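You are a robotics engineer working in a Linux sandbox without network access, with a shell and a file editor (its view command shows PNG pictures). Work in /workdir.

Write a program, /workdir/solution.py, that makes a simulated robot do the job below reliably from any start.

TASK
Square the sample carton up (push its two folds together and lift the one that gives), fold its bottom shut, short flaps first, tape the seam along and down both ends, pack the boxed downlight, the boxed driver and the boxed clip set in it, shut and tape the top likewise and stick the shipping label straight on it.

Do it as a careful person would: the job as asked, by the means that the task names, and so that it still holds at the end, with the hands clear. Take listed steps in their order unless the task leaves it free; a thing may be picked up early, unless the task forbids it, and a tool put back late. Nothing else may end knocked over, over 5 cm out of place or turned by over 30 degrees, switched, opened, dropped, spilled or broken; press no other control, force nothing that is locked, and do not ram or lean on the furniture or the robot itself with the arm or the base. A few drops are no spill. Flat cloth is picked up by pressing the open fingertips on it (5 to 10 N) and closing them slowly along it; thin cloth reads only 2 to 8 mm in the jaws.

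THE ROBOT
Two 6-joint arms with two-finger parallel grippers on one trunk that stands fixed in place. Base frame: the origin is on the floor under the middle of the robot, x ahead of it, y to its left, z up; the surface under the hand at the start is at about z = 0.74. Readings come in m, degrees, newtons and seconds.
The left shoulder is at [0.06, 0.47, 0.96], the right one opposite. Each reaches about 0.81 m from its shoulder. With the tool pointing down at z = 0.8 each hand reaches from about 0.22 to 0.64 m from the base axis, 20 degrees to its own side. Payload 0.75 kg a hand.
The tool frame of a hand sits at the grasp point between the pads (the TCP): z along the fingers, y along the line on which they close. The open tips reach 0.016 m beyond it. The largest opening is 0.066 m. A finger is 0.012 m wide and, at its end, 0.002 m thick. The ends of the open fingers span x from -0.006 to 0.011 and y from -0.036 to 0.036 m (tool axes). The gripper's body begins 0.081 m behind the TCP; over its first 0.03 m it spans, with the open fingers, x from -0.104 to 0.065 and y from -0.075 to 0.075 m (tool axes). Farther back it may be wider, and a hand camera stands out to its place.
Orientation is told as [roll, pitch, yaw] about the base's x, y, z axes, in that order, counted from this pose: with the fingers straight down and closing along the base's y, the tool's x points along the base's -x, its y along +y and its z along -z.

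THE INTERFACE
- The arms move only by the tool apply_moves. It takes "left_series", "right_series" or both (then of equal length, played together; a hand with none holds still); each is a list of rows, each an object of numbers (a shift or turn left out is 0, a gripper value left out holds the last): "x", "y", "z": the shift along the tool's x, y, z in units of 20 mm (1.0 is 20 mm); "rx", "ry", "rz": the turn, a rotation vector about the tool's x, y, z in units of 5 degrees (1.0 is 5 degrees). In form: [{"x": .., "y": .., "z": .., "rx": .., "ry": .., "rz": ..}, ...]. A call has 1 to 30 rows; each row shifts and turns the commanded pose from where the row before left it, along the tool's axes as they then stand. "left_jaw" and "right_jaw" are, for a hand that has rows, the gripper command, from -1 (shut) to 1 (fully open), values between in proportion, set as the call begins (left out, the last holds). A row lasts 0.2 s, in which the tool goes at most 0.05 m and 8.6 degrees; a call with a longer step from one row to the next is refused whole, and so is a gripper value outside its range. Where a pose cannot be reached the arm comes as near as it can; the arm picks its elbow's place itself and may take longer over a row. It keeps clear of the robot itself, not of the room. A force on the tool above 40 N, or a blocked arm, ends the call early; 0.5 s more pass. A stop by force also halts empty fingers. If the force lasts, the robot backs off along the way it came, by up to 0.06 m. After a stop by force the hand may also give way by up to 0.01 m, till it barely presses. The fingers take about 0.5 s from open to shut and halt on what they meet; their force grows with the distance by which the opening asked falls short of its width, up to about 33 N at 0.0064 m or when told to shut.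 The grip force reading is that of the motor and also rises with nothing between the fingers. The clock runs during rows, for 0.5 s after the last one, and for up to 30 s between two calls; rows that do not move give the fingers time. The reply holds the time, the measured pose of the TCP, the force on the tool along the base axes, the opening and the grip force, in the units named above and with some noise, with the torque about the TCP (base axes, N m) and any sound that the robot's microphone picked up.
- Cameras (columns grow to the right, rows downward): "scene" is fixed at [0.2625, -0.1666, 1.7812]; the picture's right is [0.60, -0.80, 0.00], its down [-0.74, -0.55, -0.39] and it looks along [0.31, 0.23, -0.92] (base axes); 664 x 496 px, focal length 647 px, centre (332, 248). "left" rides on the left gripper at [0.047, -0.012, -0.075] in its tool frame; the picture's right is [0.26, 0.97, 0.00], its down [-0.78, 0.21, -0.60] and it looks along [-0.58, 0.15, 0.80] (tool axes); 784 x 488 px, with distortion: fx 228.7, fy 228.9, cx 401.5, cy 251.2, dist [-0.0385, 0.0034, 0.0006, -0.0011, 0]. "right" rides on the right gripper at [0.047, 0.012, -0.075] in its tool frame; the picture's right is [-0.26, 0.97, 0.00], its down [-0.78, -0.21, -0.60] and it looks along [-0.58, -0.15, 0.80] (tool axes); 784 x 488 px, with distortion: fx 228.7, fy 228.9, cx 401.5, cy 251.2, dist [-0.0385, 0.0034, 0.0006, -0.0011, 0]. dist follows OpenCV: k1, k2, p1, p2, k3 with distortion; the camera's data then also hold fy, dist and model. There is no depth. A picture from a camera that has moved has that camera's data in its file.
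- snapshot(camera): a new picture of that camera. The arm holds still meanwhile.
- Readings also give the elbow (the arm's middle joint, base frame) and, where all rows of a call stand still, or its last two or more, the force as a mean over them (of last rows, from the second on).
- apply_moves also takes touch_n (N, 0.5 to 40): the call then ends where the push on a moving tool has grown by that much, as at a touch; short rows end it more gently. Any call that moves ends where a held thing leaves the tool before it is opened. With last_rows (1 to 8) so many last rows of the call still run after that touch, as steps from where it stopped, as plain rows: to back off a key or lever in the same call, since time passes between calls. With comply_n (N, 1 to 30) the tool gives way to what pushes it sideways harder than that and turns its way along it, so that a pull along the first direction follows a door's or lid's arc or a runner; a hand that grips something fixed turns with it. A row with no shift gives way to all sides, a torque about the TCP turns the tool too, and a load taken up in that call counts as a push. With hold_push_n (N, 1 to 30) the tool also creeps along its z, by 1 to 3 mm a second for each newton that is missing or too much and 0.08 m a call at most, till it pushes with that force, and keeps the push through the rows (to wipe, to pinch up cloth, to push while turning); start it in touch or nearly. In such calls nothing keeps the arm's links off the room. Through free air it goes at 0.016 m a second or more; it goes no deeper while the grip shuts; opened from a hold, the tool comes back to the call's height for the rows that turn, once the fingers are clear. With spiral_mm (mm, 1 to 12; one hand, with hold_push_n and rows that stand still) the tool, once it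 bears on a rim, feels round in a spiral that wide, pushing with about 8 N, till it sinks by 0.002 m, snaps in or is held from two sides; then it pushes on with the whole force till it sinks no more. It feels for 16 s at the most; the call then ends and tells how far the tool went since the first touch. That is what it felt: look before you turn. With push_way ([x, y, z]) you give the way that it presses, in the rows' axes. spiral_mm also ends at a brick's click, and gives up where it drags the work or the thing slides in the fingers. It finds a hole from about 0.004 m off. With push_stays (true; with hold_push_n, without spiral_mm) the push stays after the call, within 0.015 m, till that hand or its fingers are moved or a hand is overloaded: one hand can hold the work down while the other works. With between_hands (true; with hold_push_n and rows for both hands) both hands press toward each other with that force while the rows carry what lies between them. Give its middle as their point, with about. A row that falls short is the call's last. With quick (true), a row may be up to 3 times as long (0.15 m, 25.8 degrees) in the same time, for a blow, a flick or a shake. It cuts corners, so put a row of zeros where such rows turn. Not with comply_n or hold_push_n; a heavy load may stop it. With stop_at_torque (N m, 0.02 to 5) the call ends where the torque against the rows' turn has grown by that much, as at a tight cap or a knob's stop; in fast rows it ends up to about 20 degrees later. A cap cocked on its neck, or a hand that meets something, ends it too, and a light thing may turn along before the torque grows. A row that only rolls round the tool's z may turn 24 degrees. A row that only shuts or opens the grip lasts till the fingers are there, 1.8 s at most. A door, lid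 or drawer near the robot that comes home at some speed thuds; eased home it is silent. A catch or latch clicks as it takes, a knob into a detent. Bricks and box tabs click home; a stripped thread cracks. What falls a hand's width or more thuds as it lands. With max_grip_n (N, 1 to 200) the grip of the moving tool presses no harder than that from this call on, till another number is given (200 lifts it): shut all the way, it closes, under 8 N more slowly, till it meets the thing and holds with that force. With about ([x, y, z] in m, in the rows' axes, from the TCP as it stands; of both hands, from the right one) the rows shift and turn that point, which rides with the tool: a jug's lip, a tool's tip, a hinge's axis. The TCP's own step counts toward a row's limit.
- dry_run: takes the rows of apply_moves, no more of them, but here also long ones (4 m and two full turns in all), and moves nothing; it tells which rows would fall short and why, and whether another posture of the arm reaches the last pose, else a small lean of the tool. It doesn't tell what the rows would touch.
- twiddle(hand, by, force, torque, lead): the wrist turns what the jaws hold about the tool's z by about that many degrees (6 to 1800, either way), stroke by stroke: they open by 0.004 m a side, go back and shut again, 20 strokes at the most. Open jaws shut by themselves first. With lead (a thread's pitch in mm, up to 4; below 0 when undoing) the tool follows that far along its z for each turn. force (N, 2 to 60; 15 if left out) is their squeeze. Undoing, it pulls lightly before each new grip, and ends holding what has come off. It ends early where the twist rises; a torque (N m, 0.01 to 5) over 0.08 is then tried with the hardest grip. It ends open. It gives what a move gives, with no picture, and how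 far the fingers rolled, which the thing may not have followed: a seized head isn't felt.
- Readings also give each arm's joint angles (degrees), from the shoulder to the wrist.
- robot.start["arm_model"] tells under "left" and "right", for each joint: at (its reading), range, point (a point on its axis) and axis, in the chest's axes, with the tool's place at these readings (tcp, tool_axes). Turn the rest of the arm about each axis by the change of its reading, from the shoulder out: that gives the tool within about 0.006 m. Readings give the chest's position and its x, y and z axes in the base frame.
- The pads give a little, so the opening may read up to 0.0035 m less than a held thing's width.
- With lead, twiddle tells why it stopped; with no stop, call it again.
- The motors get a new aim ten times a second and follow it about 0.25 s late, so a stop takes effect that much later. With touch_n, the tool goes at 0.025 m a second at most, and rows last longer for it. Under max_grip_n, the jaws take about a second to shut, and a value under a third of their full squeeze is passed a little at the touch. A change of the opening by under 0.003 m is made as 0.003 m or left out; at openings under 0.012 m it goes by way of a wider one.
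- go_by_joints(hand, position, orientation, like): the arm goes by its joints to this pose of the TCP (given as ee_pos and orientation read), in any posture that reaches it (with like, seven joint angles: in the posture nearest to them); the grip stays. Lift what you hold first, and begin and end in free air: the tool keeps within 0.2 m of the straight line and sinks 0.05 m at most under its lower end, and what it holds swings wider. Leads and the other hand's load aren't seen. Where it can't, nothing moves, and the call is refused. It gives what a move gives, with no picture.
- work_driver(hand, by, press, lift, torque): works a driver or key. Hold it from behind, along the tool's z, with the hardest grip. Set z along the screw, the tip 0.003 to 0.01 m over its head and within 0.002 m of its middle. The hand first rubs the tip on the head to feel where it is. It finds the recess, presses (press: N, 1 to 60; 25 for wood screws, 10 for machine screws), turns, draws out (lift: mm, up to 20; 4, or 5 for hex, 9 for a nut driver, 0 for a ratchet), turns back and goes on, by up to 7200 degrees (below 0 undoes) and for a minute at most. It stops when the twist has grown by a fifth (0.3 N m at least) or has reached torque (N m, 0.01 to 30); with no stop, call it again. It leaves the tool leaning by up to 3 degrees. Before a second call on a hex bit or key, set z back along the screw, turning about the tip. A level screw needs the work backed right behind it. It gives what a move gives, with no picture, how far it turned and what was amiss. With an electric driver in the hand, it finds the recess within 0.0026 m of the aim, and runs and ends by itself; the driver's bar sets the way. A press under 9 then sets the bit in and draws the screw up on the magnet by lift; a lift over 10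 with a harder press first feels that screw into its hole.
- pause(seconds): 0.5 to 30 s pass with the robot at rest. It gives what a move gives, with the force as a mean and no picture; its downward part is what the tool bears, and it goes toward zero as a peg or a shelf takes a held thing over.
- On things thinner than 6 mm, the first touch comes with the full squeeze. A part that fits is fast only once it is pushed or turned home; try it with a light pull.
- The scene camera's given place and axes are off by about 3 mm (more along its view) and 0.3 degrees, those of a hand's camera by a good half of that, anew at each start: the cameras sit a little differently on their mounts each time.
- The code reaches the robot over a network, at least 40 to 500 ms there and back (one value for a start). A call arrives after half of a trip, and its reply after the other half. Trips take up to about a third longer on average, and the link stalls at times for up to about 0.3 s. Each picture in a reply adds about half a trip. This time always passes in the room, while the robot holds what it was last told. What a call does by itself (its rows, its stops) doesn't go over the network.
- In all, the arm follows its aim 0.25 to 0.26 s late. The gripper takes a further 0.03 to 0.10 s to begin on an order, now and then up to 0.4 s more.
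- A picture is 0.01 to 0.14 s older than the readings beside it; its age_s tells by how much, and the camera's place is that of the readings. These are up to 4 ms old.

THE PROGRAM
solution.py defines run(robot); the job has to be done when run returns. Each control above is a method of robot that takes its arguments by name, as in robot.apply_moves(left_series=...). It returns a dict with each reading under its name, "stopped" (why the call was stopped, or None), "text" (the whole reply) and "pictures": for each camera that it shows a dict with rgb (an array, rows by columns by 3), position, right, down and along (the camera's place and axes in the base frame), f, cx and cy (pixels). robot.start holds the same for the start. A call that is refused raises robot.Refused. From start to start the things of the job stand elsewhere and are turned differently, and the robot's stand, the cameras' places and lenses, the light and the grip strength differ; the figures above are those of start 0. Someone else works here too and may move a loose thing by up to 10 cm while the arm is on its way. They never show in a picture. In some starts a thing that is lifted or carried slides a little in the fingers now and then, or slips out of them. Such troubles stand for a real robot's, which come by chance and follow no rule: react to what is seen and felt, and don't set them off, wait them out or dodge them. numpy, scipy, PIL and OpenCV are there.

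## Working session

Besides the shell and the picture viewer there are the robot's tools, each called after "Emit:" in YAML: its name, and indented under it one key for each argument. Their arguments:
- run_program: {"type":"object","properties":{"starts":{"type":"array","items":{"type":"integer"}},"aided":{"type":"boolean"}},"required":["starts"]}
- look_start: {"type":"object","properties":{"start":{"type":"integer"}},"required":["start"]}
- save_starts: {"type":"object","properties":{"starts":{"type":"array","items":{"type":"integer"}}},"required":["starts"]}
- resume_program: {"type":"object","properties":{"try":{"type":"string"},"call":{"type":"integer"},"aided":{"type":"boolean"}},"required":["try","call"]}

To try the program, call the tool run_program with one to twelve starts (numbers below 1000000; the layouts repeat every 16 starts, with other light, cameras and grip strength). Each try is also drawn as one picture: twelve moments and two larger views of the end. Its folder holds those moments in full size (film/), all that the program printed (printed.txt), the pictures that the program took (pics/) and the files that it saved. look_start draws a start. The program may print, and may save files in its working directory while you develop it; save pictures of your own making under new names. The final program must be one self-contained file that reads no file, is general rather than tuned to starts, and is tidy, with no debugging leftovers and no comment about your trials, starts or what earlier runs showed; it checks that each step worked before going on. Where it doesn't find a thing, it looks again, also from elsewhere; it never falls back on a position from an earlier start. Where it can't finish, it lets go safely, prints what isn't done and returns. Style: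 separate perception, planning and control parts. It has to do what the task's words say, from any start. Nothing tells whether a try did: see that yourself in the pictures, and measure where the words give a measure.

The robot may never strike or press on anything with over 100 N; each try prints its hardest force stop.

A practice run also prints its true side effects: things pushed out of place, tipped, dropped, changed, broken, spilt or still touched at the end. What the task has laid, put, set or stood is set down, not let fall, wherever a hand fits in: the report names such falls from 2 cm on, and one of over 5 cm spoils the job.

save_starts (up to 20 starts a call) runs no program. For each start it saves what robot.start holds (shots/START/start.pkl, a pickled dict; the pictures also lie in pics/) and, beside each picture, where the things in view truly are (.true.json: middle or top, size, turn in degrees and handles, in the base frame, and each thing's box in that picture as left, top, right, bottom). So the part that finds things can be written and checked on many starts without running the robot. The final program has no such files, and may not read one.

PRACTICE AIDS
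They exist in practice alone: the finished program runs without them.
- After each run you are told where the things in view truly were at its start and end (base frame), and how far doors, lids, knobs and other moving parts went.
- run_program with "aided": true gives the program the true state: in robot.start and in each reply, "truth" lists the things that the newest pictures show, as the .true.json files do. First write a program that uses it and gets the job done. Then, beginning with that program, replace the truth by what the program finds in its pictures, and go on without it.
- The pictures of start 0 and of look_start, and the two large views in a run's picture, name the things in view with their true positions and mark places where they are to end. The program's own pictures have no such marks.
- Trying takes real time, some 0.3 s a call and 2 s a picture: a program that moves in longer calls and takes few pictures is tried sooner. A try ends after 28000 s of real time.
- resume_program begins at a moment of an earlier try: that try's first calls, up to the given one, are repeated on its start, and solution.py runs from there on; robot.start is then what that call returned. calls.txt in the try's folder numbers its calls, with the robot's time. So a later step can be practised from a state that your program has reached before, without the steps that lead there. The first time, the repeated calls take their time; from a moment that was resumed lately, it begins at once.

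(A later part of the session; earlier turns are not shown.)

```bash
cd /workdir; ls; ls dev dev/exp
```

```text
dev
pics
runs
shots
show_true.py
solution.py
start0
dev:
__pycache__
base.py
cam.py
cmodel.py
exp
kin.py
layouts.py
mont.py
out.sh
rig0.py
search_tape.py
st2.py
st3.py
state
t1.py

dev/exp:
026.py
033.py
036.py
039.py
044.py
045.py
048.py
049.py
052.py
```

```bash
cd /workdir; cat dev/base.py dev/rig0.py; cat solution.py
```

```text
import math
import numpy as np
from scipy.spatial.transform import Rotation

SIDE = {"left": 1.0, "right": -1.0}
DOWN_AXES = np.diag([-1.0, 1.0, -1.0])
X, Y, Z = np.eye(3)

def unit(v):
    v = np.asarray(v, float)
    return v / np.linalg.norm(v)

def turn(axis, degrees):
    return Rotation.from_rotvec(unit(axis) * math.radians(degrees)).as_matrix()

def rotvec(matrix):
    return Rotation.from_matrix(matrix).as_rotvec(degrees=True)

def axes_from_rpy(rpy):
    return Rotation.from_euler("xyz", rpy, degrees=True).as_matrix() @ DOWN_AXES

def rpy_from_axes(axes):
    import warnings
    with warnings.catch_warnings():
        warnings.simplefilter("ignore")
        return Rotation.from_matrix(axes @ DOWN_AXES).as_euler("xyz", degrees=True)

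def tool_axes(z, x=None, y=None):
    z = unit(z)
    if x is not None:
        y = unit(np.cross(z, x))
        return np.column_stack([np.cross(y, z), y, z])
    x = unit(np.cross(y, z))
    return np.column_stack([x, np.cross(z, x), z])

def wrap(a):
    return (a + 180.0) % 360.0 - 180.0

LIMITS = np.array([[-175, 175], [-104, 70], [2, 178], [-175, 175], [-105, 126], [-175, 175]], float)
UPPER = math.hypot(0.0595, 0.3); BEND = math.degrees(math.atan2(0.0595, 0.3)); FORE = 0.3; HAND = 0.2

def shoulder(hand):
    return np.array([0.06, 0.47 * SIDE[hand], 0.96])

def fk(hand, q):
    s = SIDE[hand]
    a = turn(Z, -s * q[0]) @ turn(Y, q[1])
    elbow = shoulder(hand) + a @ np.array([0.0595, 0, 0.3])
    b = a @ turn(Y, q[2])
    wrist = elbow + b @ Z * FORE
    c = b @ turn(Z, -s * q[3]) @ turn(Y, q[4]) @ turn(Z, -s * q[5])
    return wrist + c @ Z * HAND, c, elbow, wrist

def ik(hand, p, R):
    """all joint sets (both wrist branches), limits not applied"""
    s = SIDE[hand]
    w = p - R[:, 2] * HAND - shoulder(hand)
    d = np.linalg.norm(w)
    if d > UPPER + FORE - 1e-4 or d < 0.05:
        return []
    yaw = math.degrees(math.atan2(w[1], w[0]))
    lean = math.degrees(math.atan2(math.hypot(w[0], w[1]), w[2]))
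    a = math.degrees(math.acos((UPPER**2 + d*d - FORE**2) / (2 * UPPER * d)))
    e = 180 - math.degrees(math.acos((UPPER**2 + FORE**2 - d*d) / (2 * UPPER * FORE)))
    q1, q2 = lean - a - BEND, e + BEND
    m = (turn(Z, yaw) @ turn(Y, q1 + q2)).T @ R
    b = math.degrees(math.acos(max(-1, min(1, m[2, 2]))))
    u = math.degrees(math.atan2(m[1, 2], m[0, 2])); v = math.degrees(math.atan2(m[2, 1], -m[2, 0]))
    return [np.array([-s*yaw, q1, q2, wrap(-s*u), b, wrap(-s*v)]),
            np.array([-s*yaw, q1, q2, wrap(-s*u+180), -b, wrap(-s*v+180)])]

def margin(q):
    return float(min((q - LIMITS[:, 0]).min(), (LIMITS[:, 1] - q).min()))
from base import *
from PIL import Image
from cmodel import cpose
sind=lambda a:math.sin(math.radians(a)); cosd=lambda a:math.cos(math.radians(a))
import builtins
_log=open('log.txt','a')
def print(*a): builtins.print(*a,file=_log,flush=True)
class Ears:
    def __init__(s,robot): s._r=robot; s.start=robot.start
    def __getattr__(s,n):
        f=getattr(s._r,n)
        def call(**k):
            r=f(**k)
            if r.get('heard'): print('HEARD',r['heard'],r['time_s'])
            return r
        return call
class Rig:
    def __init__(s, robot):
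        s.robot=Ears(robot); s.r=robot.start; s.truth=robot.start.get('truth')
        s.cmd={h:s.pose(h) for h in SIDE}; s.ang={}; s.known={}; s.cp=None
        import os,pickle
        if s.r['time_s']>0:
            me=np.array([float(v) for v in s.key().split('_')]); f='none'
            import glob
            for c in sorted(glob.glob('/workdir/dev/state/*.pkl'),key=os.path.getmtime):
                d=np.abs(np.array([float(v) for v in os.path.basename(c)[:-4].split('_')])-me)
                if d[0]<1.0 and d[1:].max()<0.0035: f=c
            if os.path.exists(f): s.cmd,s.ang,s.known,s.cp,s.mem=pickle.load(open(f,'rb'))
            else: print('NO SAVED CMD')
        s.merge()
    mem={}
    def key(s): return '%.1f_%s'%(s.r['time_s'],'_'.join('%.3f'%v for v in list(s.r['left_ee_pos'])+list(s.r['right_ee_pos'])))
    def mark(s,tag):
        import pickle
        s.r=s.robot.apply_moves(left_series=[{}])
        pickle.dump((s.cmd,s.ang,s.known,s.cp,s.mem),open('/workdir/dev/state/%s.pkl'%s.key(),'wb')); print('MARK',tag,s.r['time_s'])
    def merge(s):
        if s.truth:
            s.known.update({t['name']:t for t in s.truth}); s.cp=cpose(s.truth,s.ang) or s.cp
    def mid(s):
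        o,R,_=s.cp; th=s.ang.get('th',2); return o+R@np.array([0,-0.085*cosd(th),0.00175+0.085*sind(th)])
    def pose(s,h): return np.array(s.r[h+'_ee_pos']), axes_from_rpy(s.r[h+'_orientation'])
    def q(s,h): return np.delete(s.r[h+'_joint angles'],2)
    def say(s,tag='',hands=SIDE,q=False):
        for h in hands:
            p,R=s.pose(h); c,Rc=s.cmd[h]
            print(f"{tag} t={s.r['time_s']} {h[0]} p={(p*1000).round().astype(int)} err={((p-c)*1000).round().astype(int)} rot={rotvec(R@Rc.T).round().astype(int)} F={s.r[h+'_wrist_force']} op={s.r[h+'_opening']}"+(f' q={s.q(h).round().astype(int)}' if q else ''), [ (k,v) for k,v in s.r.items() if 'sound' in k or 'heard' in k or 'short' in k] or '')
    def joints(s,h,p,R,like=None):
        k={} if like is None else {'like':[float(v) for v in np.insert(like,2,0)]}
        s.r=s.robot.go_by_joints(hand=h,position=[float(v) for v in p],orientation=[float(v) for v in rpy_from_axes(R)],**k)
        s.cmd[h]=(np.array(p,float),R)
    def rows(s,h,poses):
        p,R=s.cmd[h]; out=[]
        for p2,R2 in poses:
            d=R.T@(p2-p)/0.02; w=rotvec(R.T@R2)/5
            out.append(dict(zip(('x','y','z','rx','ry','rz'),map(float,(*d,*w)))))
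            p,R=p2,R2
        s.cmd[h]=(p,R); return out
    def path(s,step=0.03,deg=7,jaw={},opt={},**ways):
        """ways: hand -> list of (p,R) of equal length"""
        n=len(next(iter(ways.values()))); dense={h:[] for h in ways}; last={h:s.cmd[h] for h in ways}
        for i in range(n):
            tgt={h:(np.array(w[i][0],float) if w[i][0] is not None else last[h][0], w[i][1] if w[i][1] is not None else last[h][1]) for h,w in ways.items()}
            k=max(max(math.ceil(np.linalg.norm(tgt[h][0]-last[h][0])/step),math.ceil(np.linalg.norm(rotvec(tgt[h][1]@last[h][1].T))/deg),1) for h in ways)
            for h in ways:
                p,R=last[h]; w=Rotation.from_matrix(tgt[h][1]@R.T).as_rotvec()
                dense[h]+=[(p+(tgt[h][0]-p)*j/k,Rotation.from_rotvec(w*j/k).as_matrix()@R) for j in range(1,k+1)]
            last=tgt
        N=len(next(iter(dense.values())))
        for h in ways: s.follow(h,dense[h])
        for a in range(0,N,30):
            before=dict(s.cmd)
            k={h+'_series':s.rows(h,dense[h][a:a+30]) for h in ways}
            k.update({h+'_jaw':v for h,v in jaw.items()})
            s.r=s.robot.apply_moves(**k,**opt)
            if s.r['stopped']:
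                if 'as much as was asked' not in s.r['stopped']: print('STOPPED',s.r['stopped'])
                for h in ways:
                    pts=[before[h]]+dense[h][a:a+30]; m=s.pose(h)[0]; best=None
                    for (p,R),(p2,R2) in zip(pts,pts[1:]):
                        d=p2-p; t=np.clip((m-p)@d/max(d@d,1e-12),0,1); e=np.linalg.norm(p+t*d-m)
                        if best is None or e<best[0]: best=(e,p+t*d,R2 if t>.5 else R)
                    s.cmd[h]=s.pose(h) if 'now the measured' in s.r['stopped'] else best[1:]
                return False
        return True
    def go(s,h,p=None,R=None,jaw=None,step=0.03,deg=7,**opt):
        return s.path(step=step,deg=deg,jaw={} if jaw is None else {h:jaw},opt=opt,**{h:[(p,R)]})
    def grip(s,h,jaw,n=3,**opt):
        s.r=s.robot.apply_moves(**{h+'_series':[{}]*n,h+'_jaw':jaw},**opt)
    def snap(s,cam,name=None):
        r=s.robot.snapshot(camera=cam); s.truth=r.get('truth'); s.merge(); pic=r['pictures'][cam]
        if name:
            Image.fromarray(np.asarray(pic['rgb']).astype('uint8')).save(name+'.png')
            import pickle; pickle.dump((pic,{k:v for k,v in s.r.items() if k!='pictures'},s.truth),open(name+'.pkl','wb'))
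        return pic
    def show_truth(s,key='carton'):
        for t in s.truth or []:
            if key in t['name']: print('   T',t['name'].replace('sample carton ',''),t.get('centre',t.get('top')),{k:t[k] for k in ('now','yaw','tilt','axis') if k in t})
    def check(s,h,p,R):
        sols=[q for q in ik(h,np.array(p,float),R) if margin(q)>1]
        if not sols: print('UNREACHABLE',h,np.round(p,3),[q.round(0) for q in ik(h,np.array(p,float),R)])
        return bool(sols)
    def T(s,name=None,cam='scene',keys=None):
        s.snap(cam,name); o,R,e=s.cp
        print('  T',name or '',' '.join('%s=%.0f'%kv for kv in sorted(s.ang.items()) if abs(kv[1])>1.5),'mid',(1000*s.mid()).round().astype(int),'top',R[:,0].round(2),'len',R[:,1].round(2),'e%.1f'%(e*1000),[(t['name'][:12],t.get('centre'),t.get('yaw'),t.get('tilt')) for t in s.truth if keys and any(k in t['name'] for k in keys)] or '')
    def thing(s,name): return s.known.get(name)
    def carton0(s):
        o,R,_=s.cp; ey=unit([R[0,1],R[1,1],0]); return np.array([o[0],o[1],0.74]),np.cross(ey,Z),ey
    def touch(s,h,d,dist=0.04,n=8):
        p,R=s.cmd[h]; s.go(h,p+np.array(d)*dist,touch_n=n,step=0.004); return s.pose(h)

    def follow(s,h,poses):
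        q=s.q(h)
        for i,(p,R) in enumerate(poses):
            sols=ik(h,p,R)
            if not sols: raise SystemExit(print('OUT OF REACH',h,i,len(poses),p.round(3)))
            q2=min(sols,key=lambda v:np.abs(wrap(v-q)).sum()); q2=q+wrap(q2-q)
            if margin(q2)<1: raise SystemExit(print('LIMIT',h,i,len(poses),p.round(3),q2.round(0)))
            if np.abs(q2-q).max()>35: print('FAST JOINT',h,i,q.round(0),q2.round(0))
            q=q2
        return q
def safe(main):
    def run(robot):
        try: main(robot)
        except SystemExit: print('EXIT')
    return run
def upframe(g):
    """frame of a standing carton: x along the seam (toward +y side), z up"""
    l=g.cp[1][:,1]; l=unit([l[0],l[1],0]); l=l if l[1]>0 else -l
    return g.mid(),np.column_stack([l,np.cross(Z,l),Z])
def lean(az,t,yaw=0): return turn([-sind(az),cosd(az),0],t)@turn(Z,yaw)@DOWN_AXES if t else turn(Z,yaw)@DOWN_AXES

ROLLER=np.array([0.1425,-0.0515,0]); NOSE=np.array([0.147,-0.058,-0.029]); RG=DOWN_AXES@turn(Z,180); PG=np.array([-0.050,-0.017,-0.008])
def true_roller(g):
    t=g.thing('red tape gun'); c=np.array(t['centre']); h=np.array(t['handles'][0]); G=g.pose('right')[1]@RG.T
    a=G@np.array([-0.094,-0.017,0]); w=np.cross(unit(a),unit(h-c)); G=Rotation.from_rotvec(w).as_matrix()@G
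    return c+G@ROLLER
def read_roller(g):
    p,R=g.pose('right'); return p+R@RG.T@(ROLLER-PG)
import sys; sys.path.insert(0,'/workdir/dev')
from rig0 import *
@safe
def run(robot):
    g=Rig(robot); D=DOWN_AXES; tip=np.array([0,0,0.015])
    g.T('a'); m,F=upframe(g); m=m+Z*0.054
    def rel(tag):
        g.snap('scene',tag); r=(true_roller(g)-m)@F; t=g.thing('red tape gun'); a=(np.array(t['handles'][0])-t['centre'])@F
        print(tag,'true',(1000*r).round(),'phi %.0f'%(math.degrees(math.atan2(a[2],a[0]))+10.3),'read',(1000*(read_roller(g)-m)@F).round(),g.r['right_wrist_force'],g.r['right_ft_torque'],g.r['right_opening'],g.r['right_grip_force'],'mid',(1000*g.mid()).round()); return r
    def gun(P,phi):
        G=F@turn(Z,180)@turn(Y,phi)@np.column_stack([X,Z,-Y]); return m+F@P+G@(PG-ROLLER),G@RG
    bias=np.array([-0.012,-0.003,0.058])
    def to(tag,x,z,phi,twist=0,servo=(1,1,1),off=(0,0,0),step=0.006):
        P=np.array([x,0,z]); p,R=gun(P+bias+off,phi); g.go('right',p,R@turn(Z,twist),step=step,deg=2); r=rel(tag); bias[:]+=0.6*(P-r)*servo
    to('n1',-0.165,-0.045,95); to('n2',-0.160,-0.045,95)
    W=0.1345
    for k,tw in enumerate((0,5,10,15,20,25,30)):
        to('w%d'%tw,-W,-0.045+0.012*(k%2),95,-tw,(0,0,0),(0.012,0,0))
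    for tw in (15,0): to('b%d'%tw,-W,-0.045,95,-tw,(0,0,0),(0.012,0,0))
    to('off',-0.165,-0.045,95,0,(0,0,0)); g.snap('right','offR')
    G=turn(Z,-16)@turn(Y,25)@turn(X,75)
    g.go('right',np.array([0.53,-0.20,1.04]),G@RG); g.snap('right','v1'); g.say('v',['right'],q=True)
```

```bash
cd /workdir; for f in 026 033 044 045; do echo "=== $f"; cat dev/exp/$f.py; done; cat dev/cmodel.py
```

```text
=== 026
import sys; sys.path.insert(0,'/workdir/dev')
from rig0 import *
def run(robot):
    g=Rig(robot); D=DOWN_AXES
    tip=np.array([0,0,0.015]); face=np.array([0,0.0064,0.003])
    o,ex,ey=g.carton0(); F=np.column_stack([ex,ey,Z])
    def P(y,z,t,x=0,tip=tip,Q=D): R=F@turn(X,t)@Q; return (o+ex*x+ey*y+Z*z-R@tip,R)
    tz=lambda h,tip=tip:((g.pose(h)[0]+g.pose(h)[1]@tip-o)@F)
    def rep(n): g.T(n); print('     ',(1000*tz('left')).round(),(1000*tz('right',face)).round(),g.r['left_wrist_force'],g.r['right_wrist_force'],'base',(1000*(g.carton0()[0]-o)@F).round())
    tl,tr=-29,8
    g.path(jaw={'left':-1,'right':-1},left=[P(0.132,0.15,tl),P(0.132,0.025,tl)],right=[P(-0.31,0.15,tr),P(-0.312,0.025,tr)])
    g.touch('left',-Z); zl=tz('left')[2]
    g.touch('right',-Z); zr=tz('right')[2]
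    g.path(step=0.004,left=[P(0.132,zl+0.006,tl),P(0.116,zl+0.003,tl),P(0.114,zl-0.002,tl)],right=[P(-0.312,zr+0.008,tr)]*3)
    g.path(step=0.004,left=[P(0.112,zl-0.002,tl,-0.005)]*2,right=[P(-0.305,zr+0.005,tr),P(-0.284,zr+0.005,tr)])
    g.path(step=0.004,left=[P(0.108,zl-0.002,tl,-0.008),P(0.098,zl-0.002,tl,-0.012)],right=[P(-0.28,0.04,tr),P(-0.264,0.04,tr)]); rep('b')
    def C(a,h,d,t): return P(-0.12-0.17*cosd(a)-0.0035*sind(a)-0.002-h*math.tan(math.radians(20-t))+d, 0.0035+0.17*sind(a)+0.0035-h,t)
    g.path(step=0.006,left=[P(0.105,zl-0.002,tl,-0.008),P(0.112,zl-0.002,tl,-0.005)],right=[C(20,0.002,0.028,8),C(30,0.003,0.02,6)])
    g.path(step=0.006,left=[P(0.116,zl-0.002,-34,-0.003),P(0.118,zl-0.002,-38),P(0.118,zl-0.002,-42),P(0.118,zl-0.002,-45),P(0.118,zl-0.002,-45)],right=[C(40,0.006,0.016,4),C(50,0.009,0.014,2),C(60,0.011,0.012,0),C(70,0.013,0.012,0),C(80,0.014,0.012,0)]); rep('d')
    g.mark('held')
    o,ex,ey=g.carton0(); F=np.column_stack([ex,ey,Z])
    def K(a,t,dz=0,s=0): return P(s-0.12-0.17*cosd(a)-0.0035*sind(a),0.0035+0.17*sind(a)+0.002+dz,t,tip=face)
    print('cmd face',(g.cmd['right'][0]+g.cmd['right'][1]@face-o)@F)
    s=-0.09
    g.path(step=0.008,left=[P(0.122,0.008,-45),P(0.118+s,0.008,-45)],right=[K(86,0,0.001),K(90,0,0.001,s)]); rep('shift')
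    g.path(step=0.004,deg=4,right=[K(92,-25,-0.001,s)]); rep('roll')
    g.path(step=0.002,right=[K(92,-25,-0.005,s)]); rep('press')
    g.path(step=0.02,left=[P(0.2+s,0.03,-45),P(0.30+s,0.28,-30)]); rep('free'); g.mark('one')
    if g.ang['th']<70: return
    o,ex,ey=g.carton0(); F=np.column_stack([ex,ey,Z])
    for a,t,dz in ((105,-25,-0.004),(120,-25,-0.003),(135,-20,-0.002),(150,-10,0.0),(165,0,0.003)):
        g.path(step=0.006,right=[K(a-7,t,dz),K(a,t,dz)]); rep('a%d'%a)
    g.r=robot.pause(seconds=30); rep('hold'); g.mark('over')
    for a,t,dz in ((150,-10,0.0),(135,-20,0),(120,-20,0),(105,-20,0),(90,-20,0)):
        g.path(step=0.008,right=[K(a+7,t,dz),K(a,t,dz)]); rep('b%d'%a)
    g.path(step=0.01,right=[K(80,-10,0.01),K(60,0,0.08)]); rep('rel'); g.mark('square')
=== 033
import sys; sys.path.insert(0,'/workdir/dev')
from rig0 import *
@safe
def run(robot):
    g=Rig(robot); D=DOWN_AXES; tip=np.array([0,0,0.015])
    g.T('a'); m=g.mid(); o,ex,ey=g.carton0(); F=np.column_stack([ex,ey,Z])
    tz=lambda h:((g.pose(h)[0]+g.pose(h)[1]@tip-m)@F)
    def rep(n):
        g.T(n); print('     ',(1000*tz('left')).round(),(1000*tz('right')).round(),g.r['left_wrist_force'],g.r['right_wrist_force'],g.q('left').round(),g.q('right').round())
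        if abs(g.ang['th']-90)>25: raise SystemExit
    def Lp(c,F,y,a=0,z=0,w=0.02): R=F@turn(Y,a-90)@turn(X,-90)@turn(Z,-90)@D; return (c+F@[0,y,z]+F@turn(Y,a)@Z*w-R@tip,R)
    def Rp(c,F,y,a=0,z=0,w=0.02): R=F@turn(Y,30+a/2)@turn(X,90)@turn(Z,90)@D; return (c+F@[0,-y,z]+F@turn(Y,a)@Z*w-R@tip,R)
    m=m+F@[0,0.008,0]; s=0.09; r=0.108
    g.path(step=0.01,left=[Lp(m,F,0.135,z=0.003)],right=[Rp(m,F,0.14,z=-0.005)])
    g.path(step=0.005,left=[Lp(m,F,s,z=0.003)],right=[Rp(m,F,r,z=-0.005)]); rep('sq')
    g.path(step=0.008,left=[Lp(m,F,s,z=0.11)],right=[Rp(m,F,r,z=0.10)]); rep('up')
    m2=np.array([0.42,0.0,0.74+0.137]); F2=np.eye(3); s=r=0.098
    g.path(step=0.01,deg=3,left=[Lp(m2,F2,s,z=0.06)],right=[Rp(m2,F2,r,z=0.055)])
    m=m2;F=F2; rep('mv')
    A=range(10,91,10)
    g.path(deg=5,left=[Lp(m,F,s,a,0.06) for a in A],right=[Rp(m,F,r,a,0.055) for a in A]); rep('rot')
    g.path(step=0.004,left=[Lp(m,F,s,90,0.0)],right=[Rp(m,F,r,90,-0.002)]); rep('down')
    g.path(step=0.006,left=[Lp(m,F,0.18,90,0.0)],right=[Rp(m,F,0.18,90,-0.002)]); rep('rel')
    g.path(jaw={'left':-1},left=[Lp(m,F,0.23,90,0.2)],right=[Rp(m,F,0.23,90,0.2)])
    g.joints('left',np.array([0.36,0.30,1.1]),D,like=ik('left',np.array([0.36,0.30,1.1]),D)[0]); g.joints('right',np.array([0.36,-0.28,1.1]),D); rep('end'); g.mark('stand')
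=== 044
import sys; sys.path.insert(0,'/workdir/dev')
from rig0 import *
@safe
def run(robot):
    g=Rig(robot); D=DOWN_AXES; tip=np.array([0,0,0.015])
    g.joints('left',np.array([0.36,0.25,1.1]),D,like=[40,0,90,0,90,40]); g.joints('right',np.array([0.36,-0.25,1.1]),D,like=[40,0,90,0,90,40])
    g.T('a'); m,F=upframe(g)
    tz=lambda h:((g.pose(h)[0]+g.pose(h)[1]@tip-m)@F)
    def rep(n):
        g.T(n); print('     ',(1000*tz('left')).round(),(1000*tz('right')).round(),g.r['left_wrist_force'],g.r['right_wrist_force'])
    def S(s,f,r=0.05,gap=0.004):
        t=55-55*min(max(f,0),130)/130; R=F@turn(X,-20)@turn(Y,s*t)@turn(Z,-90)@D
        return (m+F@[s*(0.12-r*sind(f)+gap*cosd(f)),-0.035,0.047+r*cosd(f)+gap*sind(f)]-R@tip,R)
    def both(fs,step=0.01,**k): g.path(step=step,jaw={'left':-1,'right':-1},left=[S(1,f,**k) for f in fs],right=[S(-1,f,**k) for f in fs])
    both([0],0.03,gap=0.04)
    both(range(0,131,10)); rep('f130')
    both([140]); rep('f140'); both([150]); rep('f150'); both([160]); rep('f160'); g.mark('f160')
    g.r=robot.pause(seconds=30); g.r=robot.pause(seconds=30); rep('hold')
    both(range(150,69,-10)); both([70],0.02,gap=0.08); rep('rel'); g.mark('rel')
=== 045
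import sys; sys.path.insert(0,'/workdir/dev')
from rig0 import *
@safe
def run(robot):
    g=Rig(robot); D=DOWN_AXES; tip=np.array([0,0,0.015])
    g.T('a'); m,F=upframe(g)
    tz=lambda h:((g.pose(h)[0]+g.pose(h)[1]@tip-m)@F)
    def rep(n):
        g.T(n); print('     ',(1000*tz('left')).round(),(1000*tz('right')).round(),g.r['left_wrist_force'],g.r['right_wrist_force'])
    g.go('left',np.array([0.33,0.25,1.1]),D)
    def Pn(m,F,z): return (m+F@[-0.03,0.0868,z],F@turn(Y,-20)@D)
    g.path(jaw={'right':0.2},right=[Pn(m,F,0.18),Pn(m,F,0.112)]); g.grip('right',-1,4); rep('pinch')
    m2=np.array([0.39,-0.04,m[2]]); a0=math.degrees(math.atan2(F[1,0],F[0,0]))
    g.path(step=0.01,deg=3,right=[Pn(m+(m2-m)*s,turn(Z,a0+(145-a0)*s),0.114) for s in np.linspace(0,1,7)])
    g.grip('right',0.2,4); g.go('right',g.cmd['right'][0]+Z*0.07); rep('yawed'); g.mark('yawed')
    m,F=upframe(g)
    RL=F@turn(Y,35)@turn(Z,180)@D; RR=lean(250,35,0)
    def Lg(s,f,r=0.06,gap=0.004,up=0):
        R=RL if s<0 else RR
        return (m+F@[-s*0.005,s*(0.085-r*sind(f)+gap*cosd(f)),0.0505+r*cosd(f)+gap*sind(f)+up]-R@tip,R)
    def both(fs,step=0.008,**k): g.path(step=step,jaw={'left':-1,'right':-1},left=[Lg(-1,f,**k) for f in fs],right=[Lg(1,f,**k) for f in fs])
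    both([0],0.03,gap=0.03,r=0.12); both([0],0.02,gap=0.025)
    both(range(0,41,10)); rep('l40'); both(range(50,91,10)); rep('l90'); both([90],up=-0.004); rep('flat'); g.mark('flat')
    m,F=upframe(g); z=g.cmd['left'][0][2]
    p=m+F@[0.06,-0.025,0.05]-RL@tip; g.go('left',p,step=0.008); rep('slid')
    g.go('left',p+F@[0,0.025,0],step=0.008,jaw=1); rep('open')
    g.go('right',g.cmd['right'][0]+np.array([0,-0.05,0.08])); rep('held'); g.mark('held')
from base import *
L,W,T=0.24,0.17,0.0035
FL=0.086
HH={'front':0.0505,'back':0.0505,'left':0.047,'right':0.047}
def walls(th):
    """wall -> (centre, along, inward normal, length); frame: origin front wall centre, x to top, y left, z inward"""
    d=np.array([0,-math.cos(math.radians(th)),math.sin(math.radians(th))]); n=np.cross(X,d)
    A=np.array([0,L/2,T/2]); B=np.array([0,-L/2,T/2])
    return {'front':(np.zeros(3),Y,Z,L),'back':((A+B)/2+W*d+Z*T/2,Y,-Z,L),
            'left':(A+W/2*d-n*T/2,d,n,W),'right':(B+W/2*d+n*T/2,d,-n,W)}
def centres(th,ang):
    out={}
    for w,(c,a,n,l) in walls(th).items():
        out['sample carton'+('' if w=='front' else ' %s wall'%w)]=c
        for e,s in (('top',1),('bottom',-1)):
            f=math.radians(ang.get(w[0]+e[0],0))
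            out['sample carton %s %s flap'%(w,e)]=c+X*s*HH[w]+FL/2*(X*s*math.cos(f)+n*math.sin(f))
    return out
def cpose(truth,ang):
    """updates ang; returns (origin, axes, rms)"""
    for t in truth:
        n=t['name'].split()
        if 'carton' in n and 'now' in t:
            if n[-1]=='wall': ang['th']=180-t['now'] if n[2]=='back' else t['now']
            else: ang[n[2][0]+n[3][0]]=t['now']
    m=centres(ang.get('th',2),ang); P=[];Q=[];U=[];V=[]
    for t in truth:
        if t['name'] in m:
            P.append(m[t['name']]); Q.append(t['centre'])
    if len(P)<3: return None
    P=np.array(P);Q=np.array(Q)
    R=Rotation.align_vectors(Q-Q.mean(0),P-P.mean(0))[0].as_matrix(); o=Q.mean(0)-R@P.mean(0)
    return o,R,np.sqrt(((P@R.T+o-Q)**2).sum(1).mean())
```

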